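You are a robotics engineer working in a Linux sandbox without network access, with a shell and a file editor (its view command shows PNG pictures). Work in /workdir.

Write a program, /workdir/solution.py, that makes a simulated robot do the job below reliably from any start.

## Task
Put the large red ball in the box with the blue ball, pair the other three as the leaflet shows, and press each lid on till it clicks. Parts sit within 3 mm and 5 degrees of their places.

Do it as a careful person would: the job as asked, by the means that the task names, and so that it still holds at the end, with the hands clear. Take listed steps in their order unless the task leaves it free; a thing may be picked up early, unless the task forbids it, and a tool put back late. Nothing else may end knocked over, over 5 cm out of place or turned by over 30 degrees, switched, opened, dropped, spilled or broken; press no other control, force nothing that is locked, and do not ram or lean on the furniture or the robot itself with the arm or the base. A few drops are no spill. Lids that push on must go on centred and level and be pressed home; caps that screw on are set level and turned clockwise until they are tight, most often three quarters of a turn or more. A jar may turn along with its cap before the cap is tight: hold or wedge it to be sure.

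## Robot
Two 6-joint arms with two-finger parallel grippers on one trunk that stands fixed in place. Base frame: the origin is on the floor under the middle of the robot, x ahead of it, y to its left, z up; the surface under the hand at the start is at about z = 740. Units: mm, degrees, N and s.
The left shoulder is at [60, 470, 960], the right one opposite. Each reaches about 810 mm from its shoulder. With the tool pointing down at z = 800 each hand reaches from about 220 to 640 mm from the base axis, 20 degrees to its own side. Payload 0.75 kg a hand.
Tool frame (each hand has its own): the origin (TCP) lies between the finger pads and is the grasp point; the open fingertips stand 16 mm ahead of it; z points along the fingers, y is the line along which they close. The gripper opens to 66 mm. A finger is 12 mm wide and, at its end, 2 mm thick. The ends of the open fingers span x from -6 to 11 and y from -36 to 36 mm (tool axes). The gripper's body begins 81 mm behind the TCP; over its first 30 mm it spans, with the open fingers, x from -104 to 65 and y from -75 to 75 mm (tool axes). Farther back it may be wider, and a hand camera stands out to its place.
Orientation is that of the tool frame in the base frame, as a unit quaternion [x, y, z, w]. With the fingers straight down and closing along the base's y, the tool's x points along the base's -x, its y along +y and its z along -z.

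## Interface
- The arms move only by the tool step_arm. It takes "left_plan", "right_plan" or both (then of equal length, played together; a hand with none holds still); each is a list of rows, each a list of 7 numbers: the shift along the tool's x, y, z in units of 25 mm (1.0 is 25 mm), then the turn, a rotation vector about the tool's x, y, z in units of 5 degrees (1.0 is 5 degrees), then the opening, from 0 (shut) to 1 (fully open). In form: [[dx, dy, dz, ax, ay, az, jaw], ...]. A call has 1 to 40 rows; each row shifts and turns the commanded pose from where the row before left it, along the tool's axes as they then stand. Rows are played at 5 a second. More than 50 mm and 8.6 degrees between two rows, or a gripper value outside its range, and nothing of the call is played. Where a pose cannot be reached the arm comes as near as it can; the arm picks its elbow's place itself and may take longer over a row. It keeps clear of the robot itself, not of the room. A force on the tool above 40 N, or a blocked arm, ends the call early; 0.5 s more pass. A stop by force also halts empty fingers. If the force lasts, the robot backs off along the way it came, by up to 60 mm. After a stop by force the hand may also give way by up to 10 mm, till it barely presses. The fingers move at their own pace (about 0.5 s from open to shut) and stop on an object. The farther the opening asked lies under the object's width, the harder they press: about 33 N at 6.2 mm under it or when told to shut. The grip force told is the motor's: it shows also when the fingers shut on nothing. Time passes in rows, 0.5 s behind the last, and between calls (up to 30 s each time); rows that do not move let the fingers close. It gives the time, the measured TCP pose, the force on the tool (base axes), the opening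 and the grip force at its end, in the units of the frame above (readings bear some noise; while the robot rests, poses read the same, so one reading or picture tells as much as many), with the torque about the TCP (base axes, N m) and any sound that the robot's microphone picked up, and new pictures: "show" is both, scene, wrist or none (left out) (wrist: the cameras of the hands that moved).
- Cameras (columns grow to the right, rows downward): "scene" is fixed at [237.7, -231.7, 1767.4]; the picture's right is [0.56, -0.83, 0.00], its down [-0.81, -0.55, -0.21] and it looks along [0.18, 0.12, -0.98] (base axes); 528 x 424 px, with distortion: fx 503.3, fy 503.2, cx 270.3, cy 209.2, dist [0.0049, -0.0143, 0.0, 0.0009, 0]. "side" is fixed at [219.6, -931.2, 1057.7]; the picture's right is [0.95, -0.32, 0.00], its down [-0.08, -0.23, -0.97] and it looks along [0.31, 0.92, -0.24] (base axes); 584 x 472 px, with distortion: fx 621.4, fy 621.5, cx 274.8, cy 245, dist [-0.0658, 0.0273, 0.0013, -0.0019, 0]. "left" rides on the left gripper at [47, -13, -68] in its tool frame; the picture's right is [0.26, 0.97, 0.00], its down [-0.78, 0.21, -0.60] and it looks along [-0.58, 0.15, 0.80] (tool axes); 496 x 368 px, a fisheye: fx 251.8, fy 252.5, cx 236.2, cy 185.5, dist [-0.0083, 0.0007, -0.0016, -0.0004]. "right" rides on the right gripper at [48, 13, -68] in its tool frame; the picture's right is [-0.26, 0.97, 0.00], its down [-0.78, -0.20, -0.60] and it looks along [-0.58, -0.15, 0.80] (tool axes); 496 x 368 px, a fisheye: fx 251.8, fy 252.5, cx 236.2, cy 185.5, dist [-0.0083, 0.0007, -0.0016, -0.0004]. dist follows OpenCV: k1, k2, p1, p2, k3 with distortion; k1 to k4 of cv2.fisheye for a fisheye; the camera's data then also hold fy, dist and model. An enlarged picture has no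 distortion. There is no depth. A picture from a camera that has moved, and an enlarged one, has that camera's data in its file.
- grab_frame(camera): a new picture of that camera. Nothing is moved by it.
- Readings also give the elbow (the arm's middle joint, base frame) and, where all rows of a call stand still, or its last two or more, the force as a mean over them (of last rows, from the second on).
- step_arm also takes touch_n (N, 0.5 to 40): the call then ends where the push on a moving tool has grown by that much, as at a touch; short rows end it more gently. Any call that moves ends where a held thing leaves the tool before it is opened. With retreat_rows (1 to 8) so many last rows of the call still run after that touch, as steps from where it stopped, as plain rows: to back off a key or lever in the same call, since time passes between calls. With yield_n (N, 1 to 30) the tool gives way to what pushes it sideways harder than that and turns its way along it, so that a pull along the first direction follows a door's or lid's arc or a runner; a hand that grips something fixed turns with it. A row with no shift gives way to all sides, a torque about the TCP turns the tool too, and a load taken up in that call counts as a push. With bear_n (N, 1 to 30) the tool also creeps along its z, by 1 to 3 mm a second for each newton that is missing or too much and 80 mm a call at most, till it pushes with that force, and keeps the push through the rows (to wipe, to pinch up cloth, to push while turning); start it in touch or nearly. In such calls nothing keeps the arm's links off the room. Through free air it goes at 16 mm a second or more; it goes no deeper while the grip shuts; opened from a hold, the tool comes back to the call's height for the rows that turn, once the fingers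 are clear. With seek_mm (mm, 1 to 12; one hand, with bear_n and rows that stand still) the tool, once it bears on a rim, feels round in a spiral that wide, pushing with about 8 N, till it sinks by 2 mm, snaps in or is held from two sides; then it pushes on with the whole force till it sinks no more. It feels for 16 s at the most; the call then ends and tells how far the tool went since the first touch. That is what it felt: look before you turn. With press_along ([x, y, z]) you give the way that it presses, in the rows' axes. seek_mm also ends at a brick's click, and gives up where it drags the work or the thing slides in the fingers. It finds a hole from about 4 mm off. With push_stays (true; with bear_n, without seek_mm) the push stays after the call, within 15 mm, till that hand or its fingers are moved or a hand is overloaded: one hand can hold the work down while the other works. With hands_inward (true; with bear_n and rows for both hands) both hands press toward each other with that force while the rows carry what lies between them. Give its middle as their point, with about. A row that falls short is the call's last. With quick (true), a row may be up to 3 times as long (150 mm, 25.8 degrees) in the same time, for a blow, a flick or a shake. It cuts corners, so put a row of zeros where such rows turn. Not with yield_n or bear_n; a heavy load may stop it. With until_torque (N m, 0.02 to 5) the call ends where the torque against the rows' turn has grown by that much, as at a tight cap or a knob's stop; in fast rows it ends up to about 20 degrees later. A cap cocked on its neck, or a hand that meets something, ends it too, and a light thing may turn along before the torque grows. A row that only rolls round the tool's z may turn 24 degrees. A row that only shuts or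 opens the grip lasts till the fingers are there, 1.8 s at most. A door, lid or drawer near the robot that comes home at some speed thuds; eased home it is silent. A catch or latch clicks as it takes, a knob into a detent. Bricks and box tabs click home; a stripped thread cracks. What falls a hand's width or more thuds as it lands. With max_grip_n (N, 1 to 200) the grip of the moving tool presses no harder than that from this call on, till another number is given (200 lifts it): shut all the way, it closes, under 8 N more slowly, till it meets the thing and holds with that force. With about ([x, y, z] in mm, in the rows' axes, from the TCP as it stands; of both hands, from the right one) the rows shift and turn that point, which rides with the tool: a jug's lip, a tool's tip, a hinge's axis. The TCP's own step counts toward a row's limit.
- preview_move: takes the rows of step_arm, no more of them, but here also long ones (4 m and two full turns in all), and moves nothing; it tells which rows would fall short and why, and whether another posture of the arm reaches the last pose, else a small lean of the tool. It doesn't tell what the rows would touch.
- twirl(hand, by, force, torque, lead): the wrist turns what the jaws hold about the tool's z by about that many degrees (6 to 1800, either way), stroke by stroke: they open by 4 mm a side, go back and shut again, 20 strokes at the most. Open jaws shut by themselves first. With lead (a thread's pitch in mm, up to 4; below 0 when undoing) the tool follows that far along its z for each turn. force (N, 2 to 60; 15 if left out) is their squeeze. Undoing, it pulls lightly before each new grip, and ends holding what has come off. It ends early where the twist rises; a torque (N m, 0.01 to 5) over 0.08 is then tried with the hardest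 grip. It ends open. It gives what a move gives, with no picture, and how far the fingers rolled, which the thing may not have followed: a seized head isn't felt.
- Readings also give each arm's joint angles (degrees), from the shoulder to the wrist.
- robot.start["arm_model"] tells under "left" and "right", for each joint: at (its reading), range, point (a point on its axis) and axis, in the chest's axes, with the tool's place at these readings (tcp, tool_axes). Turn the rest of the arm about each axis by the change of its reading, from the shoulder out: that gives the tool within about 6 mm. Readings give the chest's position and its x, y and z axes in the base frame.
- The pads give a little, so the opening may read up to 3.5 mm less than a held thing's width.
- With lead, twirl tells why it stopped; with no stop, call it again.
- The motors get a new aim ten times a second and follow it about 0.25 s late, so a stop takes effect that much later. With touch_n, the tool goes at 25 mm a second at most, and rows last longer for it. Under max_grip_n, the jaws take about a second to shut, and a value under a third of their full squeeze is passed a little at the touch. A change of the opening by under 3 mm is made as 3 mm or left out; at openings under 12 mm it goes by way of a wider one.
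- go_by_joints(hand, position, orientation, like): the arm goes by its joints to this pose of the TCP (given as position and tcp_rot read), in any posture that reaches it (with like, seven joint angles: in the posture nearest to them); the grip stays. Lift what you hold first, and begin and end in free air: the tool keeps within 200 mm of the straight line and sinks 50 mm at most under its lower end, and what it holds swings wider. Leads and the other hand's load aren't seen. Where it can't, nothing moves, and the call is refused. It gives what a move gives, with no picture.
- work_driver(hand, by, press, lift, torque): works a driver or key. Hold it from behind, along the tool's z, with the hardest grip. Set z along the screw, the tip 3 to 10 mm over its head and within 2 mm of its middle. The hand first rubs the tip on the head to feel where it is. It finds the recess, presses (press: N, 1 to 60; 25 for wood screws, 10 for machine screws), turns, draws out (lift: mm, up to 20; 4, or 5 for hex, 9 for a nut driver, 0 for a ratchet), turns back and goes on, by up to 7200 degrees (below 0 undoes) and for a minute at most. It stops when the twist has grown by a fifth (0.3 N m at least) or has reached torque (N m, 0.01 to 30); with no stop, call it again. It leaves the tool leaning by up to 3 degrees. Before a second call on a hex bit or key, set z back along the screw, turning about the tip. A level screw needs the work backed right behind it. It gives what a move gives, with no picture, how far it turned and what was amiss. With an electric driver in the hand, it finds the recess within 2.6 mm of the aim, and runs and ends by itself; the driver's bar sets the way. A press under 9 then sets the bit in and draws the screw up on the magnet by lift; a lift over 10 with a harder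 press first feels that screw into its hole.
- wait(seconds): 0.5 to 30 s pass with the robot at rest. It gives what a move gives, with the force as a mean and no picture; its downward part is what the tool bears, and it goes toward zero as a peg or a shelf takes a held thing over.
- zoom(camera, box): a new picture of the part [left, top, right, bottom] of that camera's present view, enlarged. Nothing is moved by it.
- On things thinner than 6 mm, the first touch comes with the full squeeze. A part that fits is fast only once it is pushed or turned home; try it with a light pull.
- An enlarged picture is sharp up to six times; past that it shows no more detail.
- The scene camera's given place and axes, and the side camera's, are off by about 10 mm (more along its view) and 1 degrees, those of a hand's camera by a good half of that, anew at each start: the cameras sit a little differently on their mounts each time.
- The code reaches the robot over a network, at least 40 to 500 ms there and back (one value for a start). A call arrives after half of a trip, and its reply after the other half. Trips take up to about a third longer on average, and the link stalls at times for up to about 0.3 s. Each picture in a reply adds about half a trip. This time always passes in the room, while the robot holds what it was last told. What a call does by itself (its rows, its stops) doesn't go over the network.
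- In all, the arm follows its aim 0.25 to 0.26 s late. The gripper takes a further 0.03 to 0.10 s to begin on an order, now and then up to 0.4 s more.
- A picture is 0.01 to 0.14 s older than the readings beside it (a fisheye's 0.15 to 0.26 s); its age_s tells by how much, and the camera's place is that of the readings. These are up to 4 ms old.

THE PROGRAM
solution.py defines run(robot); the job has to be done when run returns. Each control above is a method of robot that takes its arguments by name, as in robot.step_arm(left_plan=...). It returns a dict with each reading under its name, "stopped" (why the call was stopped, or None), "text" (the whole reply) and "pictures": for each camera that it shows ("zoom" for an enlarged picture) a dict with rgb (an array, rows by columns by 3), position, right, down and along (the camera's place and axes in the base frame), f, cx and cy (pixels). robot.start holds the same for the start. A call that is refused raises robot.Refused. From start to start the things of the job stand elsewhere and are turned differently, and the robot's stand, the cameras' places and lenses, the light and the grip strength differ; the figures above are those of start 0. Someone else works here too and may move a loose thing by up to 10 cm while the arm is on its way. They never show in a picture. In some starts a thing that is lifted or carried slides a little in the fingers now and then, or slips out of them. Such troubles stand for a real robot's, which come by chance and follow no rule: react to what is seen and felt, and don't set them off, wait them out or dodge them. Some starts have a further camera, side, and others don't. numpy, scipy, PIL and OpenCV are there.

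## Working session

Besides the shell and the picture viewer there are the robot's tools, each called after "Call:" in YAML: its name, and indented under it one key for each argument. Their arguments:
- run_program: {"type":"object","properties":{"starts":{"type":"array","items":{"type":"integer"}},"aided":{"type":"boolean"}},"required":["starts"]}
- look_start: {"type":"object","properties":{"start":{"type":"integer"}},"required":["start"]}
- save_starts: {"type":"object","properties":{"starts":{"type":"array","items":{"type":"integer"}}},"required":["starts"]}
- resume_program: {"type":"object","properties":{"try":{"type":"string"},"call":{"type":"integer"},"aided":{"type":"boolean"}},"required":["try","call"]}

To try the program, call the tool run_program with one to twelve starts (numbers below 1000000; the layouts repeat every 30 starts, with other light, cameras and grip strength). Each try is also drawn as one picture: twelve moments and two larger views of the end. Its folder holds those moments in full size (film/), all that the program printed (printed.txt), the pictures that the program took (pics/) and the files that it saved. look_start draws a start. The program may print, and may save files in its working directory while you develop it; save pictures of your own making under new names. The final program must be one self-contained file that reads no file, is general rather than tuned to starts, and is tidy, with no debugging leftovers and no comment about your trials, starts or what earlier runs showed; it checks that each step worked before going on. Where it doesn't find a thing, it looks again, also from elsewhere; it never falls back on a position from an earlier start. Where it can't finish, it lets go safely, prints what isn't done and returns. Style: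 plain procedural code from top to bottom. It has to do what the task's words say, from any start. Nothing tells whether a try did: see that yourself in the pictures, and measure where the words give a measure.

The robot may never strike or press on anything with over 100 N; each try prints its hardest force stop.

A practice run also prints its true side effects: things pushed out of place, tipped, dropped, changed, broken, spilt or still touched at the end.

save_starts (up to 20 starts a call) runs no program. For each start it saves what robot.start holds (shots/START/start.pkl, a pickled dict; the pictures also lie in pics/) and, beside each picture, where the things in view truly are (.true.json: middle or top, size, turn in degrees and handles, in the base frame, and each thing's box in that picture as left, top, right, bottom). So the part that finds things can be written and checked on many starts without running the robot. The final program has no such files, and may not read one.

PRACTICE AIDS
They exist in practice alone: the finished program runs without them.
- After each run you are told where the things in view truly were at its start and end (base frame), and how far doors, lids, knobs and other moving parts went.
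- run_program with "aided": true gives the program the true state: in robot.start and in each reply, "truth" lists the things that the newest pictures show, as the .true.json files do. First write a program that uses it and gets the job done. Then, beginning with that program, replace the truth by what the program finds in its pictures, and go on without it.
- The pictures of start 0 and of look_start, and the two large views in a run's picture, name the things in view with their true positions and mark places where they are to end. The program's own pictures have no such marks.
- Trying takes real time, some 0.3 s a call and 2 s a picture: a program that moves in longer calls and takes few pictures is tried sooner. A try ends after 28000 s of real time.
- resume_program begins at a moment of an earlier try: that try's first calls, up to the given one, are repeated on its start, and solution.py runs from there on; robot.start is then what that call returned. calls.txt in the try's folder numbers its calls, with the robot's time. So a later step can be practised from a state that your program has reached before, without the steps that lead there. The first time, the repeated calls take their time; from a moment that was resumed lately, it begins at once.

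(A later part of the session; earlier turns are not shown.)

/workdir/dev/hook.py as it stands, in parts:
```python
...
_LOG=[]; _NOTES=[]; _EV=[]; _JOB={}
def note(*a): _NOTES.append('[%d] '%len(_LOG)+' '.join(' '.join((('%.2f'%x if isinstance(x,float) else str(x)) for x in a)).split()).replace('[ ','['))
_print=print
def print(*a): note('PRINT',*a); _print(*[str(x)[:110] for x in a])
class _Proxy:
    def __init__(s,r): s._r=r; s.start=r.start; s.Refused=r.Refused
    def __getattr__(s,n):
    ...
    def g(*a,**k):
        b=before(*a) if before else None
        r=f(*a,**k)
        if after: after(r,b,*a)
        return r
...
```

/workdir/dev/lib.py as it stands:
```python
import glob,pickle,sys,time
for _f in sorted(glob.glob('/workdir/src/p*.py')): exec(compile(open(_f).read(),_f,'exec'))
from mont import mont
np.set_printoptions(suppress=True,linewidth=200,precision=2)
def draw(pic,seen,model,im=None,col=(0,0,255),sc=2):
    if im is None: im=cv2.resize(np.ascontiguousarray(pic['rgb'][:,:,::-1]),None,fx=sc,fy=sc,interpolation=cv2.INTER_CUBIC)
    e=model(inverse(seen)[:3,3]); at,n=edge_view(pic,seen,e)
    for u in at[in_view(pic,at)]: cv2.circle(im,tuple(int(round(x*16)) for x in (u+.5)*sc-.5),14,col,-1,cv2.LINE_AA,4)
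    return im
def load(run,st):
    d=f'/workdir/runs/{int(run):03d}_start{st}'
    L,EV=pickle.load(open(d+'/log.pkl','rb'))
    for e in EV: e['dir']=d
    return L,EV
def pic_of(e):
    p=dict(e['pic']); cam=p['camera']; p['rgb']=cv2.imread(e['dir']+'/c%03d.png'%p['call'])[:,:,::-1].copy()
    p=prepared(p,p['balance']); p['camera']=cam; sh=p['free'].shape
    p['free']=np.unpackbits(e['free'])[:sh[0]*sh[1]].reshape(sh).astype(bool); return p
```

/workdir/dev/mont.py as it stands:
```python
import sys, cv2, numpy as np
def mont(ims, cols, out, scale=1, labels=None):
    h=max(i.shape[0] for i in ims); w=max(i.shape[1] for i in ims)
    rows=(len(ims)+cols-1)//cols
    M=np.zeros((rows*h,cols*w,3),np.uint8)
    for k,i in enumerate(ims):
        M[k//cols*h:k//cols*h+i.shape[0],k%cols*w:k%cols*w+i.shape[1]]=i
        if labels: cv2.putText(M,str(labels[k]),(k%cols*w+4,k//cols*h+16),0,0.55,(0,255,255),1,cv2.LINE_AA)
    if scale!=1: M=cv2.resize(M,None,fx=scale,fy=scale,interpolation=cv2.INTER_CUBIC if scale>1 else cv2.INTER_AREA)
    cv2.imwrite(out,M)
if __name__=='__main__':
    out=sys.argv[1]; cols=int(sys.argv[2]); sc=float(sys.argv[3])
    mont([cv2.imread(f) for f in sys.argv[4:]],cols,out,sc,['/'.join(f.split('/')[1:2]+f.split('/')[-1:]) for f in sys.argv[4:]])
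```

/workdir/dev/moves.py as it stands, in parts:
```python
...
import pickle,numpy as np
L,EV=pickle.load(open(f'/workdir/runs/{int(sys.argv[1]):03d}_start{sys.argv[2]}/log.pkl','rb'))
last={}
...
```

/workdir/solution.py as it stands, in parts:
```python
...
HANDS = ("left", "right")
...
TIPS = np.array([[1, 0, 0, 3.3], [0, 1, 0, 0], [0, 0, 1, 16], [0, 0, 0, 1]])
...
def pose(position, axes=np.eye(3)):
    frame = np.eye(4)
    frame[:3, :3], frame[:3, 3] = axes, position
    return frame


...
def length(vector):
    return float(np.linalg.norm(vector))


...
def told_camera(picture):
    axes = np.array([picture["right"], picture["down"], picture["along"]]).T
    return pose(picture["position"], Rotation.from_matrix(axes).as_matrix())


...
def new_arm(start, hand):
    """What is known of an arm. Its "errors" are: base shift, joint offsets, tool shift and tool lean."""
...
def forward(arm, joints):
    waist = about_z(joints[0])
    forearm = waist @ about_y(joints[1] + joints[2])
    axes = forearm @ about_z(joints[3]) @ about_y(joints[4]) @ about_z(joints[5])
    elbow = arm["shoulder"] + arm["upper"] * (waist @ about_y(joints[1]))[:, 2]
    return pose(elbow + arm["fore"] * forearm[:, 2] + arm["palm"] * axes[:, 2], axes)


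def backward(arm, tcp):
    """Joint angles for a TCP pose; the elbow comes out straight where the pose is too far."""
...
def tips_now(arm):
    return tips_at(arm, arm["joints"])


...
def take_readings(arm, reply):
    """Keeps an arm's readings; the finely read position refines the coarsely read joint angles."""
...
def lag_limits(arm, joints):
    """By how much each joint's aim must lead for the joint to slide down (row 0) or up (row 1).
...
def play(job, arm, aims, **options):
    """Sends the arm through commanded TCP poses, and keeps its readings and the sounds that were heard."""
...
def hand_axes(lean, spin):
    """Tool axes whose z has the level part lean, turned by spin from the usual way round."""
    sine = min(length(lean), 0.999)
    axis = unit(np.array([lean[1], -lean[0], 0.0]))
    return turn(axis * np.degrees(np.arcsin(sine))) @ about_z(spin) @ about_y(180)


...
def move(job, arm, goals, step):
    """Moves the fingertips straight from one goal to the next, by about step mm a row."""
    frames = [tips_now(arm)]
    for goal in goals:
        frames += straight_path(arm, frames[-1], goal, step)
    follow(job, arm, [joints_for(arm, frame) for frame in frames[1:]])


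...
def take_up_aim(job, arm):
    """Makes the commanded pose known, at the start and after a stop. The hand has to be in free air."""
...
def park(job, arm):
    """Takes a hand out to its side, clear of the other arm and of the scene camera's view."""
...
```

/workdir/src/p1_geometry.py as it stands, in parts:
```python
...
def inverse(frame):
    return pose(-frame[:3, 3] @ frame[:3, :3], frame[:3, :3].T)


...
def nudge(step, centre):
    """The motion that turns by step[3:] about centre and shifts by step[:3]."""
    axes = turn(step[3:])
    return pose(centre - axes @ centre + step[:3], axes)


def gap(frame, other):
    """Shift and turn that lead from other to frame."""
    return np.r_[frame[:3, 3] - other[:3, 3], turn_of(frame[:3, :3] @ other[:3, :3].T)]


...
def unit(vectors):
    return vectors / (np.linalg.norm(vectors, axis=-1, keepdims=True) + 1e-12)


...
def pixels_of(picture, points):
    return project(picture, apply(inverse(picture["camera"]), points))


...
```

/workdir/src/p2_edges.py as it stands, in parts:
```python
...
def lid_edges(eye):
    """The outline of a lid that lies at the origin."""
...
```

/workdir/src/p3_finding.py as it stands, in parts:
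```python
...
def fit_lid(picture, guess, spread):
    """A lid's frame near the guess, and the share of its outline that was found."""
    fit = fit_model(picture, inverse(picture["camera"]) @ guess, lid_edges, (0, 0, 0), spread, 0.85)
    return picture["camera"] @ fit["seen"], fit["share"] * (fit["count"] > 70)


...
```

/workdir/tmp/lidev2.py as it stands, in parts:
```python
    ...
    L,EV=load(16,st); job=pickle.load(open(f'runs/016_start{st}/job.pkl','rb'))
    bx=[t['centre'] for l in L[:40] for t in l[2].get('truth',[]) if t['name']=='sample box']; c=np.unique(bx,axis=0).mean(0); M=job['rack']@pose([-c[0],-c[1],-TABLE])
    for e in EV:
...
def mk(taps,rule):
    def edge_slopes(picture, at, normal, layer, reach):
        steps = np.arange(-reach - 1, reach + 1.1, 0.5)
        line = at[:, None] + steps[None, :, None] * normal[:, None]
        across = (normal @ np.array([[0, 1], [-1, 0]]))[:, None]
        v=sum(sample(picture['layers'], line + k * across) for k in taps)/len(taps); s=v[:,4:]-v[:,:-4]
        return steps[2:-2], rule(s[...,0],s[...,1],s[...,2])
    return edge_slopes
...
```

```bash
cd /workdir && sed -n '1,/^T3=/p' tmp/lidev2.py > tmp/lidev3.py && cat >> tmp/lidev3.py <<'E'
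edge_slopes=mk(T7,lambda b,w,g:2*np.sqrt(np.maximum(w,0)*np.maximum(g-.02,0)))
ims=[]
f=lambda a,lo,hi:np.repeat(np.uint8(np.clip((a-lo)/(hi-lo),0,1)*255)[...,None],3,2)
for p,T,sp,on in cases:
    if not on: continue
    lid,sh=fit_lid(p,T,sp); print(p['call'],'%.2f'%sh,gap(lid,T).round(1))
    if p['call'] in (284,291,334,320):
        q=dict(p,rgb=f(-p['layers'][...,1]-p['layers'][...,2],-.3,.7)); col=[]
        for pp in (p,q):
            im=draw(pp,inverse(p['camera'])@lid,lambda e:lid_edges(e)[::3],None,(0,0,255),2); draw(pp,inverse(p['camera'])@T,lambda e:lid_edges(e)[::3],im,(0,255,0),2)
            u=pixels_of(p,T[:3,3])*2; col.append(cv2.getRectSubPix(im,(380,480),(float(u[0]),float(u[1]))))
        ims.append(np.vstack(col))
cv2.imwrite('tmp/m.png',np.hstack(ims))
E
python3 tmp/lidev3.py | sed 's/  */ /g'
```

```text
280 0.60 [-0.4 0. -1.1 -0.1 0.1 0.1]
284 0.62 [ 1.4 1. -1. 0.7 -0.4 0.2]
291 0.61 [ 0.4 -0.7 -1.3 -0.6 2.1 -0.4]
324 0.57 [-0.4 0. -1.4 0.5 0.2 -0.1]
330 0.54 [-0.2 -0.2 -1.1 -1.1 0.6 -0. ]
335 0.57 [ 0.8 0.7 -1.2 0.3 0.8 -0. ]
346 0.64 [ 0.4 0.7 -0.9 -0.1 0.8 0.2]
357 0.55 [-0.1 -0.3 -0.4 0.3 -0. 0.5]
368 0.62 [-0.3 0.3 -0.8 0. -0.6 -0.4]
268 0.66 [ 0.8 -0.3 -0.8 -0.1 0.9 -0. ]
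279 0.74 [ 0.9 -0.8 -0.9 0.9 -0.5 0.2]
285 0.70 [ 0.5 -0.4 -1.3 -0.1 -0.3 -0.1]
291 0.58 [ 1.6 -0.2 -2.4 -0.4 0.8 -0.4]
317 0.50 [-2.5 0.1 -2. 1.2 -1.3 -0.8]
320 0.63 [-1.8 0. -1.6 -0.2 -1.5 -0.1]
323 0.58 [-1.1 -0.7 -0.6 -1.7 -0.4 -0.3]
327 0.60 [-0.9 -0.7 -1.5 0.5 -0.1 -0.7]
334 0.64 [-3. -0.9 -2.2 0.7 -2.2 -0.2]
339 0.77 [-0.1 0.1 -0.5 -0.2 0.9 0.2]
341 0.78 [ 0.2 0.2 -0.4 0.9 0.4 -0.2]
352 0.85 [-0.2 0.3 -0.5 0.5 -0.1 -0.1]
361 0.83 [-0.6 -0.1 -1.2 0. -0.3 0.1]
367 0.77 [ 0.2 0.4 -0.6 -0.1 -0.4 0.1]
406 0.69 [ 0.6 -1.7 -0.8 -0.1 0.1 0.3]
411 0.67 [-0.7 -0.6 -0.1 -0.2 1.1 -0.1]
417 0.69 [-1. 0.5 -3.2 0.5 -0.4 -0.3]
```

View /workdir/tmp/m.png

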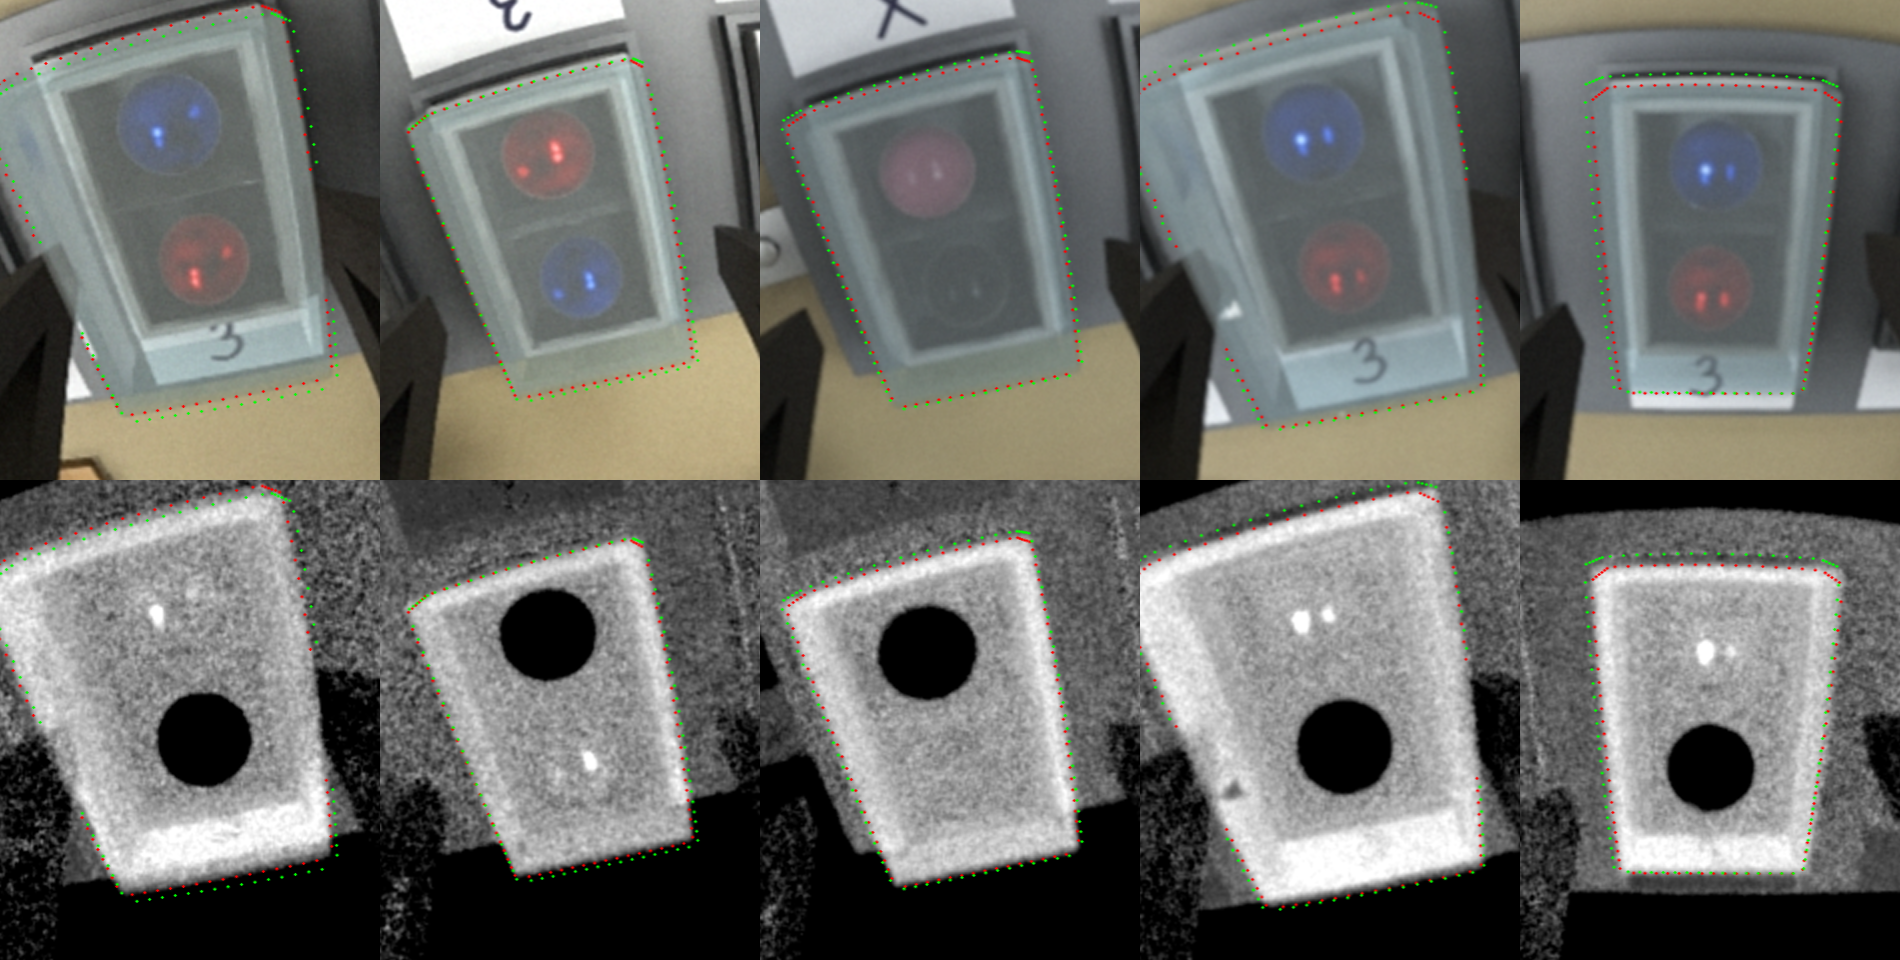

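```bash
cd /workdir && grep "sight\|CAL\|SETUP" runs/016_start17/notes.txt | sed 's/sight True//' | head -62 | paste - - ; python3 dev/show.py 16 17 2 2 317 320
```

```text
[9]  0.86 949 [7.9 -9.6 -3.5 2.1 0.3 0.5]	[11]  0.79 593 [0.2 0.2 0.1 0.2 0.4 0.1]
[13]  0.74 866 [0.3 0.2 -0.6 0.1 0. -0.1]	[15]  0.78 1057 [-0.2 0.4 -0.4 0. 0.1 0.1]
[17]  0.83 761 [0.3 0.1 0.3 0.3 -0.2 0.1]	[19]  0.83 881 [0.2 -0.1 0. 0.1 0.1 -0.1]
[19] CAL left [1.5 -22.6 0.7 1. 0.2 0.1 1.1 1.4 0.3 0.2 -0.1 -0. 0.1 0.2]	[23]  0.76 918 [9.9 -14. -1.2 -3.4 -1. 1.9]
[25]  0.68 700 [0.8 -1.3 -0.6 0.7 0.5 0.4]	[27]  0.56 954 [-1. -0.3 -1.1 0. 0.7 0.3]
[29]  0.67 905 [-0.1 0.3 -0.4 0.1 -0.4 0.1]	[31]  0.75 793 [-0.1 -0.2 -0.2 0.4 -0.4 -0. ]
[33]  0.70 811 [0.4 0.3 -0. -0.1 -0.2 0.1]	[33] CAL right [12.9 -12.8 1.6 1. 0.4 -0.1 -3. 1.1 -0.3 0.2 0.3 -0.2 -0. 0.1]
[34] SETUP [492.1 -52.6] 0.84 {'blue': 2, 'green': 1, 'orange': 0, 'black': 3} [673. -11.]	[50]  0.81 507 [-0.8 -0.1 -0.5 0.1 -0. -0.1]
[61]  0.81 496 [-0.2 -0.1 -0.1 0. -0. -0. ]	[84]  0.63 807 [0. -0.3 0.2 -0. -0.3 0. ]
[87]  0.61 703 [0.3 0.1 -0. -0. -0.2 0. ]	[112]  0.71 287 [-2.4 0.3 -3.2 0.1 0. 0.1]
[140]  0.70 292 [-0.1 0.1 -1.9 -0.2 -0.2 -0.1]	[155]  0.58 272 [0.7 1. 1. -0.2 -0.1 -0.2]
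[158]  0.57 248 [0.6 0.7 0.4 -0.2 0.1 -0.3]	[242]  0.46 689 [1.3 1. 0.1 0.4 -0.2 -0. ]
[246]  0.46 567 [-0.3 0.6 -0.4 0.2 -0.1 -0.1]	[268]  0.55 409 [0.2 -0.3 0.1 0.1 -0. 0.2]
[279]  0.47 382 [0.1 -0.3 -0.2 0.1 -0.1 0.2]	[285]  0.51 413 [-0.2 0. -0.3 0.1 -0.3 0. ]
[317]  0.50 551 [-0.1 0.4 -0.2 0.2 -0.9 -0.5]	[320]  0.48 532 [-0.2 -0.2 0.1 -0. -0.7 -0.2]
[323]  0.52 532 [-0.7 -0.4 0.2 -0.1 -0.9 -0.3]	[327]  0.52 512 [-0.5 0. -0.1 0.1 -0.6 -0.4]
[362]  0.51 423 [-0.9 -0.8 0.1 0.3 -0.9 -0.3]	[373]  0.55 397 [-1. -1.3 0.4 0.3 -0.8 -0.3]
[384]  0.59 379 [0.5 0.2 0.1 -0.1 0. -0.1]	[395]  0.56 362 [0.8 0.2 0.1 -0.2 -0. 0. ]
[406]  0.49 294 [0.5 0.5 0.6 -0.4 -0.1 0. ]	
```

View /workdir/tmp/m.png

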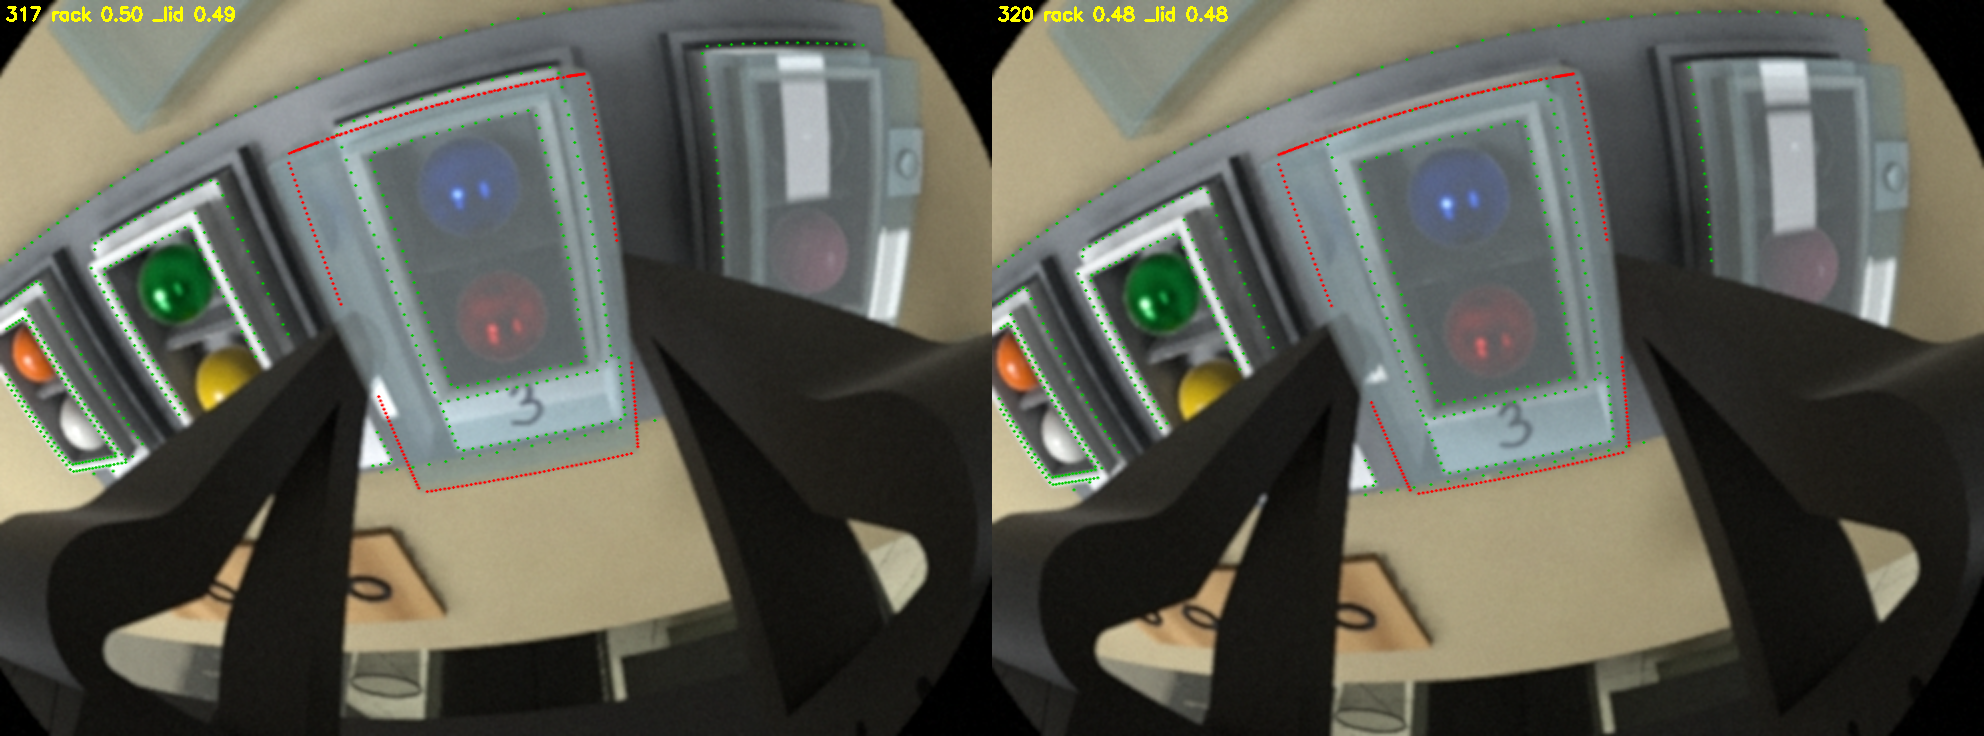

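```bash
cd /workdir && cat > dev/tr.py <<'E'
# tr.py run start : changes of boxes, boxed balls and lids over boxes (aided runs), relative to their places
import sys,pickle,numpy as np
L,EV=pickle.load(open(f'/workdir/runs/{int(sys.argv[1]):03d}_start{sys.argv[2]}/log.pkl','rb'))
lo,hi=(int(sys.argv[3]),int(sys.argv[4])) if len(sys.argv)>3 else (0,9999)
B=np.unique([t['centre'] for l in L[:30] for t in l[2].get('truth',[]) if t['name']=='sample box'],axis=0)[::-1]
last={}
for i,(n,k,r) in enumerate(L):
    out=[]
    for t in r.get('truth',[]):
        d=np.array(t['centre'])-B; j=np.abs(d[:,1]).argmin(); d=d[j]
        if abs(d[0])>35 or abs(d[1])>25: continue
        kind={'sample box':'box','box lid':'lid'}.get(t['name'],'old' if d[0]>0 else 'new')
        d=d-dict(box=(0,0,0),lid=(0,0,13),old=(17,0,4),new=(-17,0,4))[kind]; v=tuple(int(x) for x in d)+((int(t['yaw']%180-90),t['tilt']) if kind in('box','lid') else ())
        if last.get((kind,j),(0,)*len(v) if kind in('box','old') else None)!=v: out.append(f'{kind}{j}{v}'.replace(' ','')); last[kind,j]=v
    if out and lo<=i<hi: print(i+1,*out)
E
python3 dev/tr.py 16 17 0 360
```

```text
48 new2(0,-1,49)
49 new2(-1,1,26)
51 new2(0,1,24)
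52 new2(2,1,27)
53 new2(0,0,21)
54 new2(-1,2,25)
55 new2(0,1,22)
56 new2(-1,1,23)
57 new2(2,0,27)
58 new2(1,0,26)
59 new2(1,1,15)
60 new2(1,1,14)
62 new2(1,1,0)
82 new1(-1,2,43)
83 new1(0,1,26)
85 new1(1,0,13)
86 new1(0,0,13)
88 old1(-1,0,0) new1(0,0,0)
110 new0(-3,-1,42)
111 new0(-2,2,26)
112 new0(-2,2,24)
113 new0(-2,3,41)
138 new0(0,2,43)
139 new0(0,1,24)
140 new0(-1,1,22)
141 new0(-1,1,23)
142 new0(0,1,27)
143 new0(2,-1,26)
144 new0(1,0,26)
145 new0(1,1,11)
146 old0(-1,0,0) new0(1,1,16)
148 new0(0,0,11)
149 new0(0,-1,13)
150 new0(1,0,15)
151 box0(-1,-1,0,0,0) new0(0,-1,10)
152 box0(0,0,0,0,0) old0(-1,-1,0) new0(1,-1,15)
153 new0(1,2,15)
154 new0(2,2,15)
156 new0(1,1,15)
157 new0(1,0,14)
159 new0(1,1,0)
160 old0(-1,-6,0) new0(1,-6,0)
239 new3(0,-1,43)
240 new3(1,0,44)
241 new3(1,0,26)
243 new3(3,-1,25)
244 new3(3,-1,12)
245 new3(2,-1,14)
247 old3(-1,0,0) new3(2,-2,0)
266 lid3(-1,-1,32,0,1)
267 lid3(-1,-1,18,0,1)
269 lid3(1,3,11,0,1)
270 lid3(-2,1,10,0,1)
271 lid3(-2,1,11,0,1)
272 lid3(-2,1,13,0,1)
273 lid3(-2,1,10,0,1)
274 lid3(0,-1,12,0,1)
275 lid3(-2,0,12,0,1)
276 lid3(0,2,12,0,1)
277 lid3(-3,0,12,0,1)
278 lid3(0,2,12,0,1)
280 lid3(-2,1,10,0,1)
281 lid3(-2,0,11,0,1)
282 lid3(-3,0,11,0,1)
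283 lid3(-2,0,11,0,1)
284 lid3(-1,0,12,0,1)
286 old3(0,0,0) new3(3,-1,0) lid3(0,0,2,0,1)
287 lid3(0,0,1,0,0)
296 new3(2,-2,0) lid3(0,-1,0,0,0)
297 box3(0,-1,0,0,0) lid3(0,-1,-1,0,0)
298 old3(-1,0,0) lid3(0,-1,0,0,0)
299 box3(0,0,0,0,0) lid3(0,0,0,0,0)
314 lid2(-29,1,28,-51,1)
315 lid2(0,0,28,0,1)
316 lid2(1,0,17,0,1)
317 lid2(1,1,17,0,2)
318 lid2(2,1,14,0,6)
319 lid2(1,0,15,0,6)
321 box2(0,1,0,0,0) old2(0,1,0) lid2(4,3,10,0,4)
322 box2(0,0,0,0,0) old2(0,0,0) lid2(0,-1,18,0,3)
324 lid2(-1,-1,8,0,2)
325 lid2(0,-1,11,0,2)
326 lid2(0,-1,12,0,2)
327 lid2(0,0,12,0,2)
328 lid2(0,0,1,0,1)
329 old2(0,1,0) lid2(1,1,1,0,0)
339 box2(1,1,0,0,0)
341 box2(0,0,0,0,0) lid2(1,1,0,0,0)
342 box2(1,0,0,0,0) lid2(1,0,-1,0,0)
343 box2(1,1,0,0,0) new2(1,2,0) lid2(1,1,0,0,0)
344 box2(0,0,0,0,0) new2(1,1,0) lid2(0,0,0,0,0)
359 box3(0,-7,4,1,10) old3(-4,0,3) new3(5,0,3) lid3(0,-4,3,0,10)
360 old1(0,0,0) box2(-16,4,7,-74,0) new2(-1,-10,7) new1(5,2,0) new2(-10,18,7) lid2(-16,4,7,-74,0) lid1(2,2,37,0,69)
```

```bash
cd /workdir && sed -n '1,/^T3=/p' tmp/lidev2.py > tmp/lidev3.py && cat >> tmp/lidev3.py <<'E'
le=lid_edges
for rule,f in dict(geo=lambda b,w,g:2*np.sqrt(np.maximum(w,0)*np.maximum(g-.02,0)),geo1=lambda b,w,g:1.4*np.sqrt(np.maximum(w+g,0)*np.maximum(g-.02,0))).items():
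  edge_slopes=mk(T7,f)
  for t,sh in ((0,0),(1,0),(1.6,0),(.6,.2),(0,.4),(1,.3)):
    def lid_edges(eye):
        s=1-np.array([sh/37,sh/24,t/2/9.4]); e=le((eye+[0,0,t/2])/s); e[:,:3]=e[:,:3]*s-[0,0,t/2]; return e
    rng=np.random.default_rng(1); R=[]
    for p,T,sp,on in cases:
        o=fit_lid(p,T@nudge(rng.normal(size=6)*sp*.5,np.zeros(3)),sp); g=gap(o[0],T)
        d=unit((T[:3,3]-p['camera'][:3,3])[:2]); g[:2]=g[:2]@d,g[0]*d[1]-g[1]*d[0]
        R.append(np.r_[g,o[1],on])
    R=np.array(R); on=R[:,7]>0
    print(rule,t,sh,'sd on',R[on,:6].std(0),'mean',R[on,:3].mean(0),'sd off',R[~on,:6].std(0),R[~on,:3].mean(0),'share',np.percentile(R[:,6],[0,50]))
E
python3 tmp/lidev3.py | sed 's/  */ /g'
```

```text
geo 0 0 sd on [0.95 0.63 0.54 1.03 0.83 0.31] mean [ 0.48 0.17 -1.1 ] sd off [0.48 0.37 1.08 0.44 0.34 0.34] [ 0.55 -0. -0.47] share [0.5 0.7]
geo 1 0 sd on [0.95 0.64 0.51 0.68 1.13 0.35] mean [ 0.45 0.16 -0.09] sd off [0.64 0.41 1.11 0.49 0.38 0.33] [ 0.63 -0.03 0.47] share [0.51 0.68]
geo 1.6 0 sd on [0.95 0.64 0.51 0.66 1.14 0.32] mean [0.42 0.17 0.52] sd off [0.72 0.42 1.1 0.5 0.4 0.32] [ 0.65 -0.03 1.05] share [0.52 0.68]
geo 0.6 0.2 sd on [0.87 0.62 0.65 0.68 0.87 0.33] mean [0.33 0.16 0.02] sd off [0.68 0.39 1.13 0.43 0.42 0.34] [ 0.35 -0.03 0.73] share [0.51 0.71]
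geo 0 0.4 sd on [0.87 0.61 0.66 0.72 1.03 0.35] mean [ 0.13 0.15 -0. ] sd off [0.53 0.36 1.11 0.5 0.48 0.33] [ 0.05 -0.03 0.79] share [0.51 0.68]
geo 1 0.3 sd on [0.88 0.62 0.64 0.7 0.93 0.33] mean [0.21 0.15 0.72] sd off [0.67 0.36 1.13 0.39 0.44 0.33] [ 0.11 -0.02 1.48] share [0.51 0.7 ]
geo1 0 0 sd on [0.86 0.6 0.68 0.69 0.88 0.29] mean [ 0.33 0.13 -0.77] sd off [0.48 0.37 1.08 0.47 0.34 0.35] [ 0.53 -0. -0.44] share [0.53 0.68]
geo1 1 0 sd on [0.87 0.6 0.67 0.68 0.84 0.3 ] mean [0.32 0.13 0.2 ] sd off [0.61 0.4 1.07 0.55 0.37 0.34] [ 0.62 -0.02 0.49] share [0.53 0.68]
geo1 1.6 0 sd on [0.8 0.61 0.58 0.68 0.9 0.31] mean [0.35 0.16 0.68] sd off [0.63 0.41 1.06 0.57 0.37 0.34] [ 0.57 -0.02 1.09] share [0.53 0.67]
geo1 0.6 0.2 sd on [0.82 0.59 0.66 0.66 0.92 0.27] mean [0.17 0.14 0.23] sd off [0.52 0.35 1.1 0.39 0.39 0.35] [0.18 0. 0.81] share [0.52 0.69]
geo1 0 0.4 sd on [0.78 0.58 0.66 0.73 1.12 0.32] mean [-0.01 0.15 0.23] sd off [0.54 0.36 1.12 0.53 0.47 0.34] [ 0.03 -0.04 0.82] share [0.5 0.68]
geo1 1 0.3 sd on [0.8 0.58 0.65 0.71 1. 0.31] mean [0.07 0.14 0.95] sd off [0.57 0.35 1.11 0.4 0.44 0.34] [ 0.03 -0. 1.52] share [0.52 0.68]
```

```bash
cd /workdir && grep "^\[28[0-4]\]" runs/016_start0/notes.txt;  grep "^\[4\(0[5-9]\|1[0-2]\)\]" runs/016_start24/notes.txt; python3 dev/tr.py 16 0 277 300;python3 dev/tr.py 16 24 400 430; python3 dev/show.py 16 0 1 2 284; cp tmp/m.png tmp/a.png; python3 dev/show.py 16 24 1 2 406; python3 -c "
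import cv2,numpy as np
cv2.imwrite('tmp/m.png',np.hstack([cv2.imread('tmp/a.png'),cv2.imread('tmp/m.png')])[:560])"
```

```text
[280] sight True 0.63 741 [0.4 0.2 -0.6 0.1 -0.1 0. ]
[280] lid 0.40 [501. -135. 788.] [0.2 0.2 -0.2 0.3 -0.1 -0.1]
[283] settle 3 [-0.5 0.2 -0.4 0.2 0. -0.1]
[284] sight True 0.63 711 [0.9 0.7 -0.3 0.3 -0.3 0. ]
[284] lid 0.44 [502. -134. 782.] [-0.3 -0. 0.3 -0.1 0. 0.1]
[406] sight True 0.60 439 [0.5 -0.2 -0.1 -0.2 -0.1 0.2]
[406] lid 0.51 [539. -63. 787.] [0.4 -0.3 -0.5 0.3 -0.4 0.8]
[410] settle 4 [-0.2 0.1 -1.1 -0. 0.1 -0.2]
[411] sight True 0.56 433 [0.5 0.7 0.6 -0. -0.1 0.2]
[411] lid 0.54 [538. -60. 782.] [-0.3 0.1 0.2 0.2 0.1 -0.2]
[412] moved put_lid 771.00 [0.7 0.9 2.2 0.2 -0.2 0.2] F [0.6 -0.1 1.9]
278 lid2(2,1,30,0,0)
279 lid2(0,0,17,0,0)
281 lid2(0,-1,10,0,0)
282 lid2(1,1,11,0,1)
283 lid2(0,0,11,0,1)
284 lid2(-1,0,11,0,1)
285 old2(0,0,0) lid2(1,1,1,0,1)
286 lid2(1,1,1,0,0)
294 box2(1,1,0,0,0) new2(0,1,0)
295 lid2(1,1,0,0,0)
296 box2(0,1,0,0,0) lid2(1,1,0,0,1)
297 box2(0,0,0,0,0) lid2(0,0,-1,0,0)
298 box2(1,1,0,0,0) lid2(1,1,0,0,0)
299 box2(0,0,0,0,0) lid2(0,0,0,0,0)
404 lid3(0,-1,29,0,0)
405 lid3(0,-1,16,0,0)
406 lid3(0,0,16,0,0)
407 lid3(-1,1,16,-1,1)
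408 lid3(-1,1,9,-1,1)
409 lid3(-2,1,12,-1,1)
410 lid3(-1,1,11,-1,1)
411 lid3(0,2,11,-1,1)
412 box3(0,1,0,0,0) old3(-1,1,0) lid3(0,1,1,0,1)
413 box3(0,0,0,0,0) old3(-1,0,0) lid3(0,1,1,0,0)
421 old3(0,0,0) lid3(0,0,1,0,0)
422 old3(-1,0,0)
423 old3(0,0,0)
```

View /workdir/tmp/m.png

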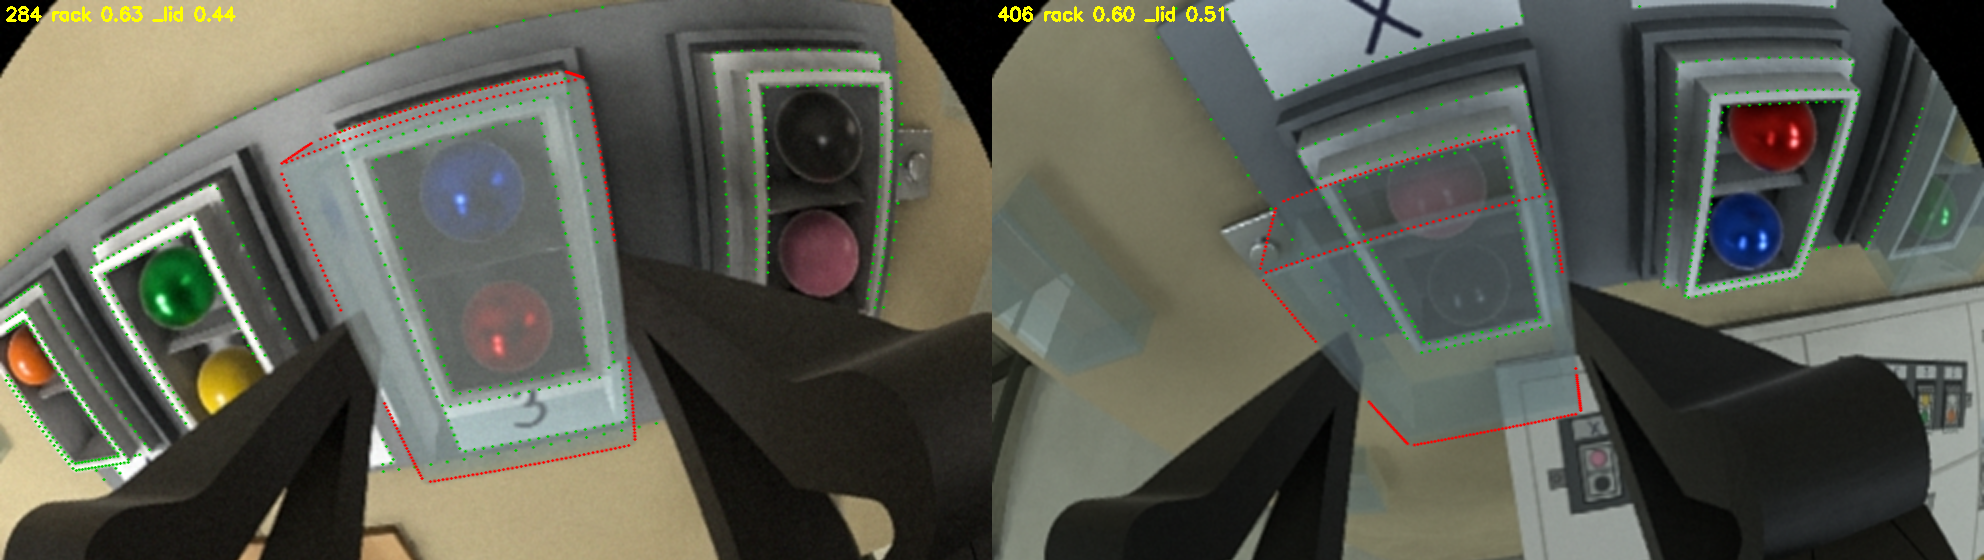

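```bash
cd /workdir && cat dev/e0.py | head -60; python3 - <<'E'
import pickle
L,EV=pickle.load(open('runs/016_start24/log.pkl','rb'))
print(L[410][2].keys(), L[410][2]['text'][:300]); print(L[409][2]['text'][:900])
for e in EV:
    if e['pic']['call']==411: print(e['pic']); break
E
```

```text
def things(robot,name):
    r=robot.grab_frame(camera='scene'); return [t for t in r['truth'] if t['name']==name]
def nearest(ts,p): return min(ts,key=lambda t:length(np.array(t['centre'])-p))
def last_truth(name,p):
    ts=[t for t in _LOG[-1][2]['truth'] if t['name']==name]
    if not ts: return None
    t=nearest(ts,p); return (np.array(t['centre'])-p,t['yaw'],t['tilt'])
def setup(robot,hands):
    job=dict(robot=robot,clicks=0,covered=set(),arms={h:new_arm(robot.start,h) for h in HANDS})
    for arm in job['arms'].values(): take_up_aim(job,arm); park(job,arm)
    T=robot.grab_frame(camera='scene')['truth']
    c=np.mean([t['centre'] for t in T if t['name']=='sample box'],0)
    job['rack']=pose([c[0],c[1],TABLE])
    for h in hands: calibrate(job,job['arms'][h])
    return job,T
dict_keys(['stopped', 'text', 'taken', 'truth']) taken
time: 1100.8
left_position: [380.8, 536.6, 927.5]
left_tcp_rot: [0.682, 0.731, -0.024, 0.009]
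left_ft_force: [0.0, -0.4, -0.2]
left_ft_torque: [0.02, 0.02, 0.0]
left_gripper_width: 65.8
left_grasp_force: 0.0
left_joint angles: [-13.2, 0.8, 0.0, 115.3, 2.6, 65.6, -100.4]
left_elbow: [122.2, 484.9, 1259.0]
right_position: [527.6, -48.4, 802.1]
right_tcp_rot: [-0.006, 0.977, 0.013, 0.214]
right_ft_force: [0.9, 1.8, -1.5]
right_ft_torque: [-0.04, 0.03, 0.01]
right_gripper_width: 47.2
right_grasp_force: 33.1
right_joint angles: [47.2, 55.9, 0.0, 52.6, -20.4, 54.7, 55.9]
right_elbow: [250.9, -263.1, 1079.0]
right joints allow a turn about the tool's z of: [120.0, -230.0]
chest position: [-0.1, -0.1, 960.0]
chest axes: [[1.0, 0.0, 0.0], [0.0, 1.0, 0.0], [0.0, 0.0, 1.0]]
{'position': array([456.7, -37.8, 843.9]), 'right': array([0.2125, 0.9677, 0.1354]), 'down': array([ 0.4574, -0.2211,  0.8614]), 'along': array([ 0.8635, -0.1211, -0.4896]), 'f': 251.8, 'cx': 236.2, 'cy': 185.5, 'fy': 252.5, 'dist': array([-0.0083,  0.0007, -0.0016, -0.0004]), 'model': 'fisheye', 'age_s': 0.19, 'call': 411, 'camera': array([[ 2.48159451e-01,  4.96010347e-01,  8.32100128e-01,
         4.53137380e+02],
       [ 9.65082750e-01, -2.00944805e-01, -1.68037112e-01,
        -4.24439988e+01],
       [ 8.38580512e-02,  8.44745477e-01, -5.28557382e-01,
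         8.48006505e+02],
       [ 0.00000000e+00,  0.00000000e+00,  0.00000000e+00,
         1.00000000e+00]]), 'balance': array([0.92354701, 0.8615906 , 0.88995064]), 'name': 'right'}
```

```bash
cd /workdir && cat > tmp/a.py <<'E'
import sys; sys.path.insert(0,'/workdir/dev')
exec(open('/workdir/dev/lib.py').read())
for st in (0,17,24):
    L,EV=load(16,st); job=pickle.load(open(f'runs/016_start{st}/job.pkl','rb')); start=pickle.load(open(f'shots/{st}/start.pkl','rb')); seen=set(); out=[]
    for e in EV:
        p=e['pic']; c=p['call']
        if p.get('name') not in HANDS or c in seen or L[c-2][0]!='step_arm': continue
        seen.add(c); arm=new_arm(start,p['name']); take_readings(arm,L[c-2][2])
        out.append(length(gap(told_camera(p)@inverse(arm['mount']),arm['tcp']@TIPS)[:3]))
    print(st,np.round(out,1)[:50])
E
python3 tmp/a.py
cat > dev/e4.py <<'E'

def run(robot):
    job=dict(robot=robot,clicks=0,covered=set(),arms={h:new_arm(robot.start,h) for h in HANDS})
    for arm in job['arms'].values(): take_up_aim(job,arm); park(job,arm)
    arm=job['arms']['right']; G=pose([490,-100,810],hand_axes([0.1,0],170))
    def watch(goal,n=10):
        o=[gap(tips_now(arm),goal)[:3]]; t=[_LOG[-1][2]['time']]; q=[arm['joints']]
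        for i in range(n):
            r=robot.wait(seconds=0.5); take_readings(arm,r); o.append(gap(tips_now(arm),goal)[:3]); t.append(r['time']); q.append(arm['joints'])
        note('t',np.array(t)-t[0]); 
        for k in range(3): note(' xyz'[k+1],np.array(o)[:,k])
        note('dq*100',np.ptp(q,axis=0)*100)
    move(job,arm,[G],30); watch(G)
    for d in ([0,0,-10],[2,0,0],[0,2,0]):
        G=pose(d)@G; move(job,arm,[G],2); watch(G)
E
cat src/p*.py dev/e4.py dev/hook.py > solution.py
```

```text
0 [0.8 0.5 0.3 0.4 0.8 1.3 1.  1.4 1.4 1.9 1.1 0.5 0.8 1.2 1.2 0.5 1.  1.  0.9 1.  0.4 0.6 0.6 0.2 1.4 1.1 1.  0.5 0.4 0.5 0.6 0.6 0.8 0.8 0.3 0.7 0.5 0.3 0.5 0.9 1.  1.1 1.  2.6 2.4 2.4 0.7 0.4 0.7
 0.5]
17 [0.5 0.4 0.4 0.8 0.5 0.3 1.3 1.6 1.5 1.2 0.3 0.6 0.7 0.4 0.4 0.2 0.5 0.7 0.3 0.7 0.4 0.4 2.4 0.4 0.4 0.3 3.2 1.5 1.5 0.4 0.4 0.3 0.4 0.3 0.5 1.4 1.7 0.1 0.1 0.7 0.5 0.8 0.3 0.4 1.  0.7 0.9 1.2 1.6
 1.6]
24 [0.9 0.2 0.3 0.6 1.4 1.1 0.8 1.6 1.2 1.7 0.7 0.6 0.3 0.3 0.4 0.5 0.4 0.1 0.2 0.7 0.3 0.5 0.2 0.3 0.4 0.4 0.3 0.1 0.4 0.9 0.3 0.4 0.8 0.9 0.5 0.2 0.6 0.2 0.7 0.6 0.2 0.9 0.7 0.4 0.4 0.6 0.5 0.7 0.3
 0.3]
```

Call:
run_program:
  starts: [17]
  aided: true

```text
start 17: the program ran to its end; ended at 84 s after 49 calls; force stops 0; side effects: none; picture: runs/017_start17/film.png
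truly, at the start (base frame, mm): sample box middle [485.0, 80.0, 759.0], turned -90.0 degrees; large ball middle [502.0, 80.0, 763.0], turned -90.0 degrees; sample box middle [485.0, 0.0, 759.0], turned -90.0 degrees; large ball middle [502.0, 0.0, 763.0], turned -90.0 degrees; sample box middle [485.0, -80.0, 759.0], turned -90.0 degrees; large ball middle [502.0, -80.0, 763.0], turned -90.0 degrees; sample box middle [485.0, -160.0, 759.0], turned -90.0 degrees; large ball middle [502.0, -160.0, 763.0], turned -90.0 degrees; large ball middle [591.0, -185.0, 751.0], turned -156.0 degrees; large ball middle [373.0, 221.0, 751.0], turned 133.0 degrees; large ball middle [302.0, 260.0, 751.0], turned 177.0 degrees; large ball middle [565.0, 75.0, 751.0], turned -48.0 degrees; box lid middle [578.0, -30.0, 749.0], turned -159.0 degrees; box lid middle [332.0, -74.0, 749.0], turned 12.0 degrees; box lid middle [379.0, -252.0, 749.0], turned 3.0 degrees; box lid middle [610.0, -321.0, 749.0], turned -110.0 degrees
truly, at the end (base frame, mm): sample box middle [485.0, 80.0, 759.0], turned -90.0 degrees; large ball middle [502.0, 80.0, 763.0], turned -90.0 degrees; sample box middle [485.0, 0.0, 759.0], turned -90.0 degrees; large ball middle [502.0, 0.0, 763.0], turned -90.0 degrees; sample box middle [485.0, -80.0, 759.0], turned -90.0 degrees; large ball middle [502.0, -80.0, 763.0], turned -90.0 degrees; sample box middle [485.0, -160.0, 759.0], turned -90.0 degrees; large ball middle [502.0, -160.0, 763.0], turned -90.0 degrees; large ball middle [591.0, -185.0, 751.0], turned -156.0 degrees; large ball middle [373.0, 221.0, 751.0], turned 133.0 degrees; large ball middle [302.0, 260.0, 751.0], turned 177.0 degrees; large ball middle [565.0, 75.0, 751.0], turned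 -48.0 degrees; box lid middle [578.0, -30.0, 749.0], turned -159.0 degrees; box lid middle [332.0, -74.0, 749.0], turned 12.0 degrees; box lid middle [379.0, -252.0, 749.0], turned 3.0 degrees; box lid middle [610.0, -321.0, 749.0], turned -110.0 degrees
```

```bash
cd /workdir && cat runs/017_start17/notes.txt
```

```text
[16] t [0. 1.3 2.6 3.9 5.2 6.5 7.8 9.1 10.5 11.8 13. ]
[16] x [1.5 1.8 1.7 1.8 1.8 1.7 1.6 1.6 1.5 1.5 1.5]
[16] y [0.9 1.3 1.2 1. 0.9 0.8 0.8 0.7 0.5 0.5 0.5]
[16] z [4.2 3.9 3.8 3.6 3.5 3.5 3.4 3.4 3.2 3.2 3.1]
[16] dq*100 [3. 4.9 27.8 1.1 31.7 0. ]
[17] moved run 800.00 [-2.2 -1. -0.1 -0.2 0.2 -0.2] F [-2.7 -2.6 0.6]
[27] t [0. 1.3 2.6 3.9 5.2 6.5 7.8 9.1 10.4 11.7 13. ]
[27] x [-2.2 -2. -1.7 -1.6 -1.5 -1.4 -1.3 -1.2 -1.2 -1.2 -1.1]
[27] y [-1. -0.9 -0.8 -0.7 -0.6 -0.5 -0.5 -0.4 -0.4 -0.4 -0.3]
[27] z [-0.1 0.3 0.4 0.5 0.6 0.7 0.8 0.9 1.1 1.2 1.2]
[27] dq*100 [2.2 5.1 28.8 0.7 8.1 0. ]
[28] moved run 800.00 [-1.1 -0.4 -2.2 -0.3 0.1 -0.2] F [-1.2 -1.7 -0.6]
[38] t [0. 1.3 2.6 3.9 5.3 6.5 7.9 9.2 10.5 11.8 13.1]
[38] x [-1.1 -1.1 -1. -0.9 -0.7 -0.7 -0.6 -0.6 -0.5 -0.5 -0.4]
[38] y [-0.4 -0.4 -0.3 -0.3 -0.2 -0.2 -0. -0. -0. -0. -0. ]
[38] z [-2.2 -2. -1.8 -1.7 -1.4 -1.2 -1.1 -1. -0.9 -1. -1. ]
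[38] dq*100 [2.4 7.1 15. 0.7 7.3 10. ]
[39] moved run 800.00 [-0.1 -0.4 0.7 -0.1 -0.1 -0.1] F [-0.5 -0.7 -0.6]
[49] t [0. 1.3 2.6 3.9 5.2 6.5 7.8 9.1 10.4 11.7 13. ]
[49] x [-0.1 -0. 0.1 0.2 0.3 0.2 0.3 0.4 0.4 0.5 0.5]
[49] y [-0.4 -0.4 -0.3 -0.2 -0.2 -0.3 -0.3 -0.2 -0.2 -0.1 -0.1]
[49] z [0.7 0.8 1. 1.1 1.2 1.6 1.7 1.8 1.8 1.9 2. ]
[49] dq*100 [4.7 7.6 11.1 9. 8.5 0. ]
[49] cpu 0.14
```

```bash
cd /workdir && cat > dev/e4.py <<'E'

def run(robot):
    job=dict(robot=robot,clicks=0,covered=set(),arms={h:new_arm(robot.start,h) for h in HANDS})
    for arm in job['arms'].values(): take_up_aim(job,arm); park(job,arm)
    for hand,G in (('right',pose([490,-100,830],hand_axes([0.1,0],170))),('left',pose([490,80,830],hand_axes([0.3,0],-170)))):
        arm=job['arms'][hand]; move(job,arm,[G],30)
        arm['lags']=[[] for _ in range(6)]; lim=lag_limits(arm,arm['joints']); mid=lim.mean(0); d=(lim[1]-lim[0])/2
        note(hand,'mid',mid*100,'d',d*100)
        for s in (0,0,.4,.4,.8,.8,1.1,1.4,1.7,0,0,-.4,-.4,-.8,-.8,-1.1,-1.4,-1.7,0,0):
            q=arm['joints']; t=_LOG[-1][2]['time']
            aims=np.linspace(backward(arm,arm['aim']),q+mid+s*d,4)
            play(job,arm,[forward(arm,a) for a in [*aims[1:],*[aims[-1]]*15]])
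            note(s,'%.1f'%(_LOG[-1][2]['time']-t),((arm['joints']-q)*100).round())
        park(job,arm)
E
cat src/p*.py dev/e4.py dev/hook.py > solution.py
```

```text
(no output)
```

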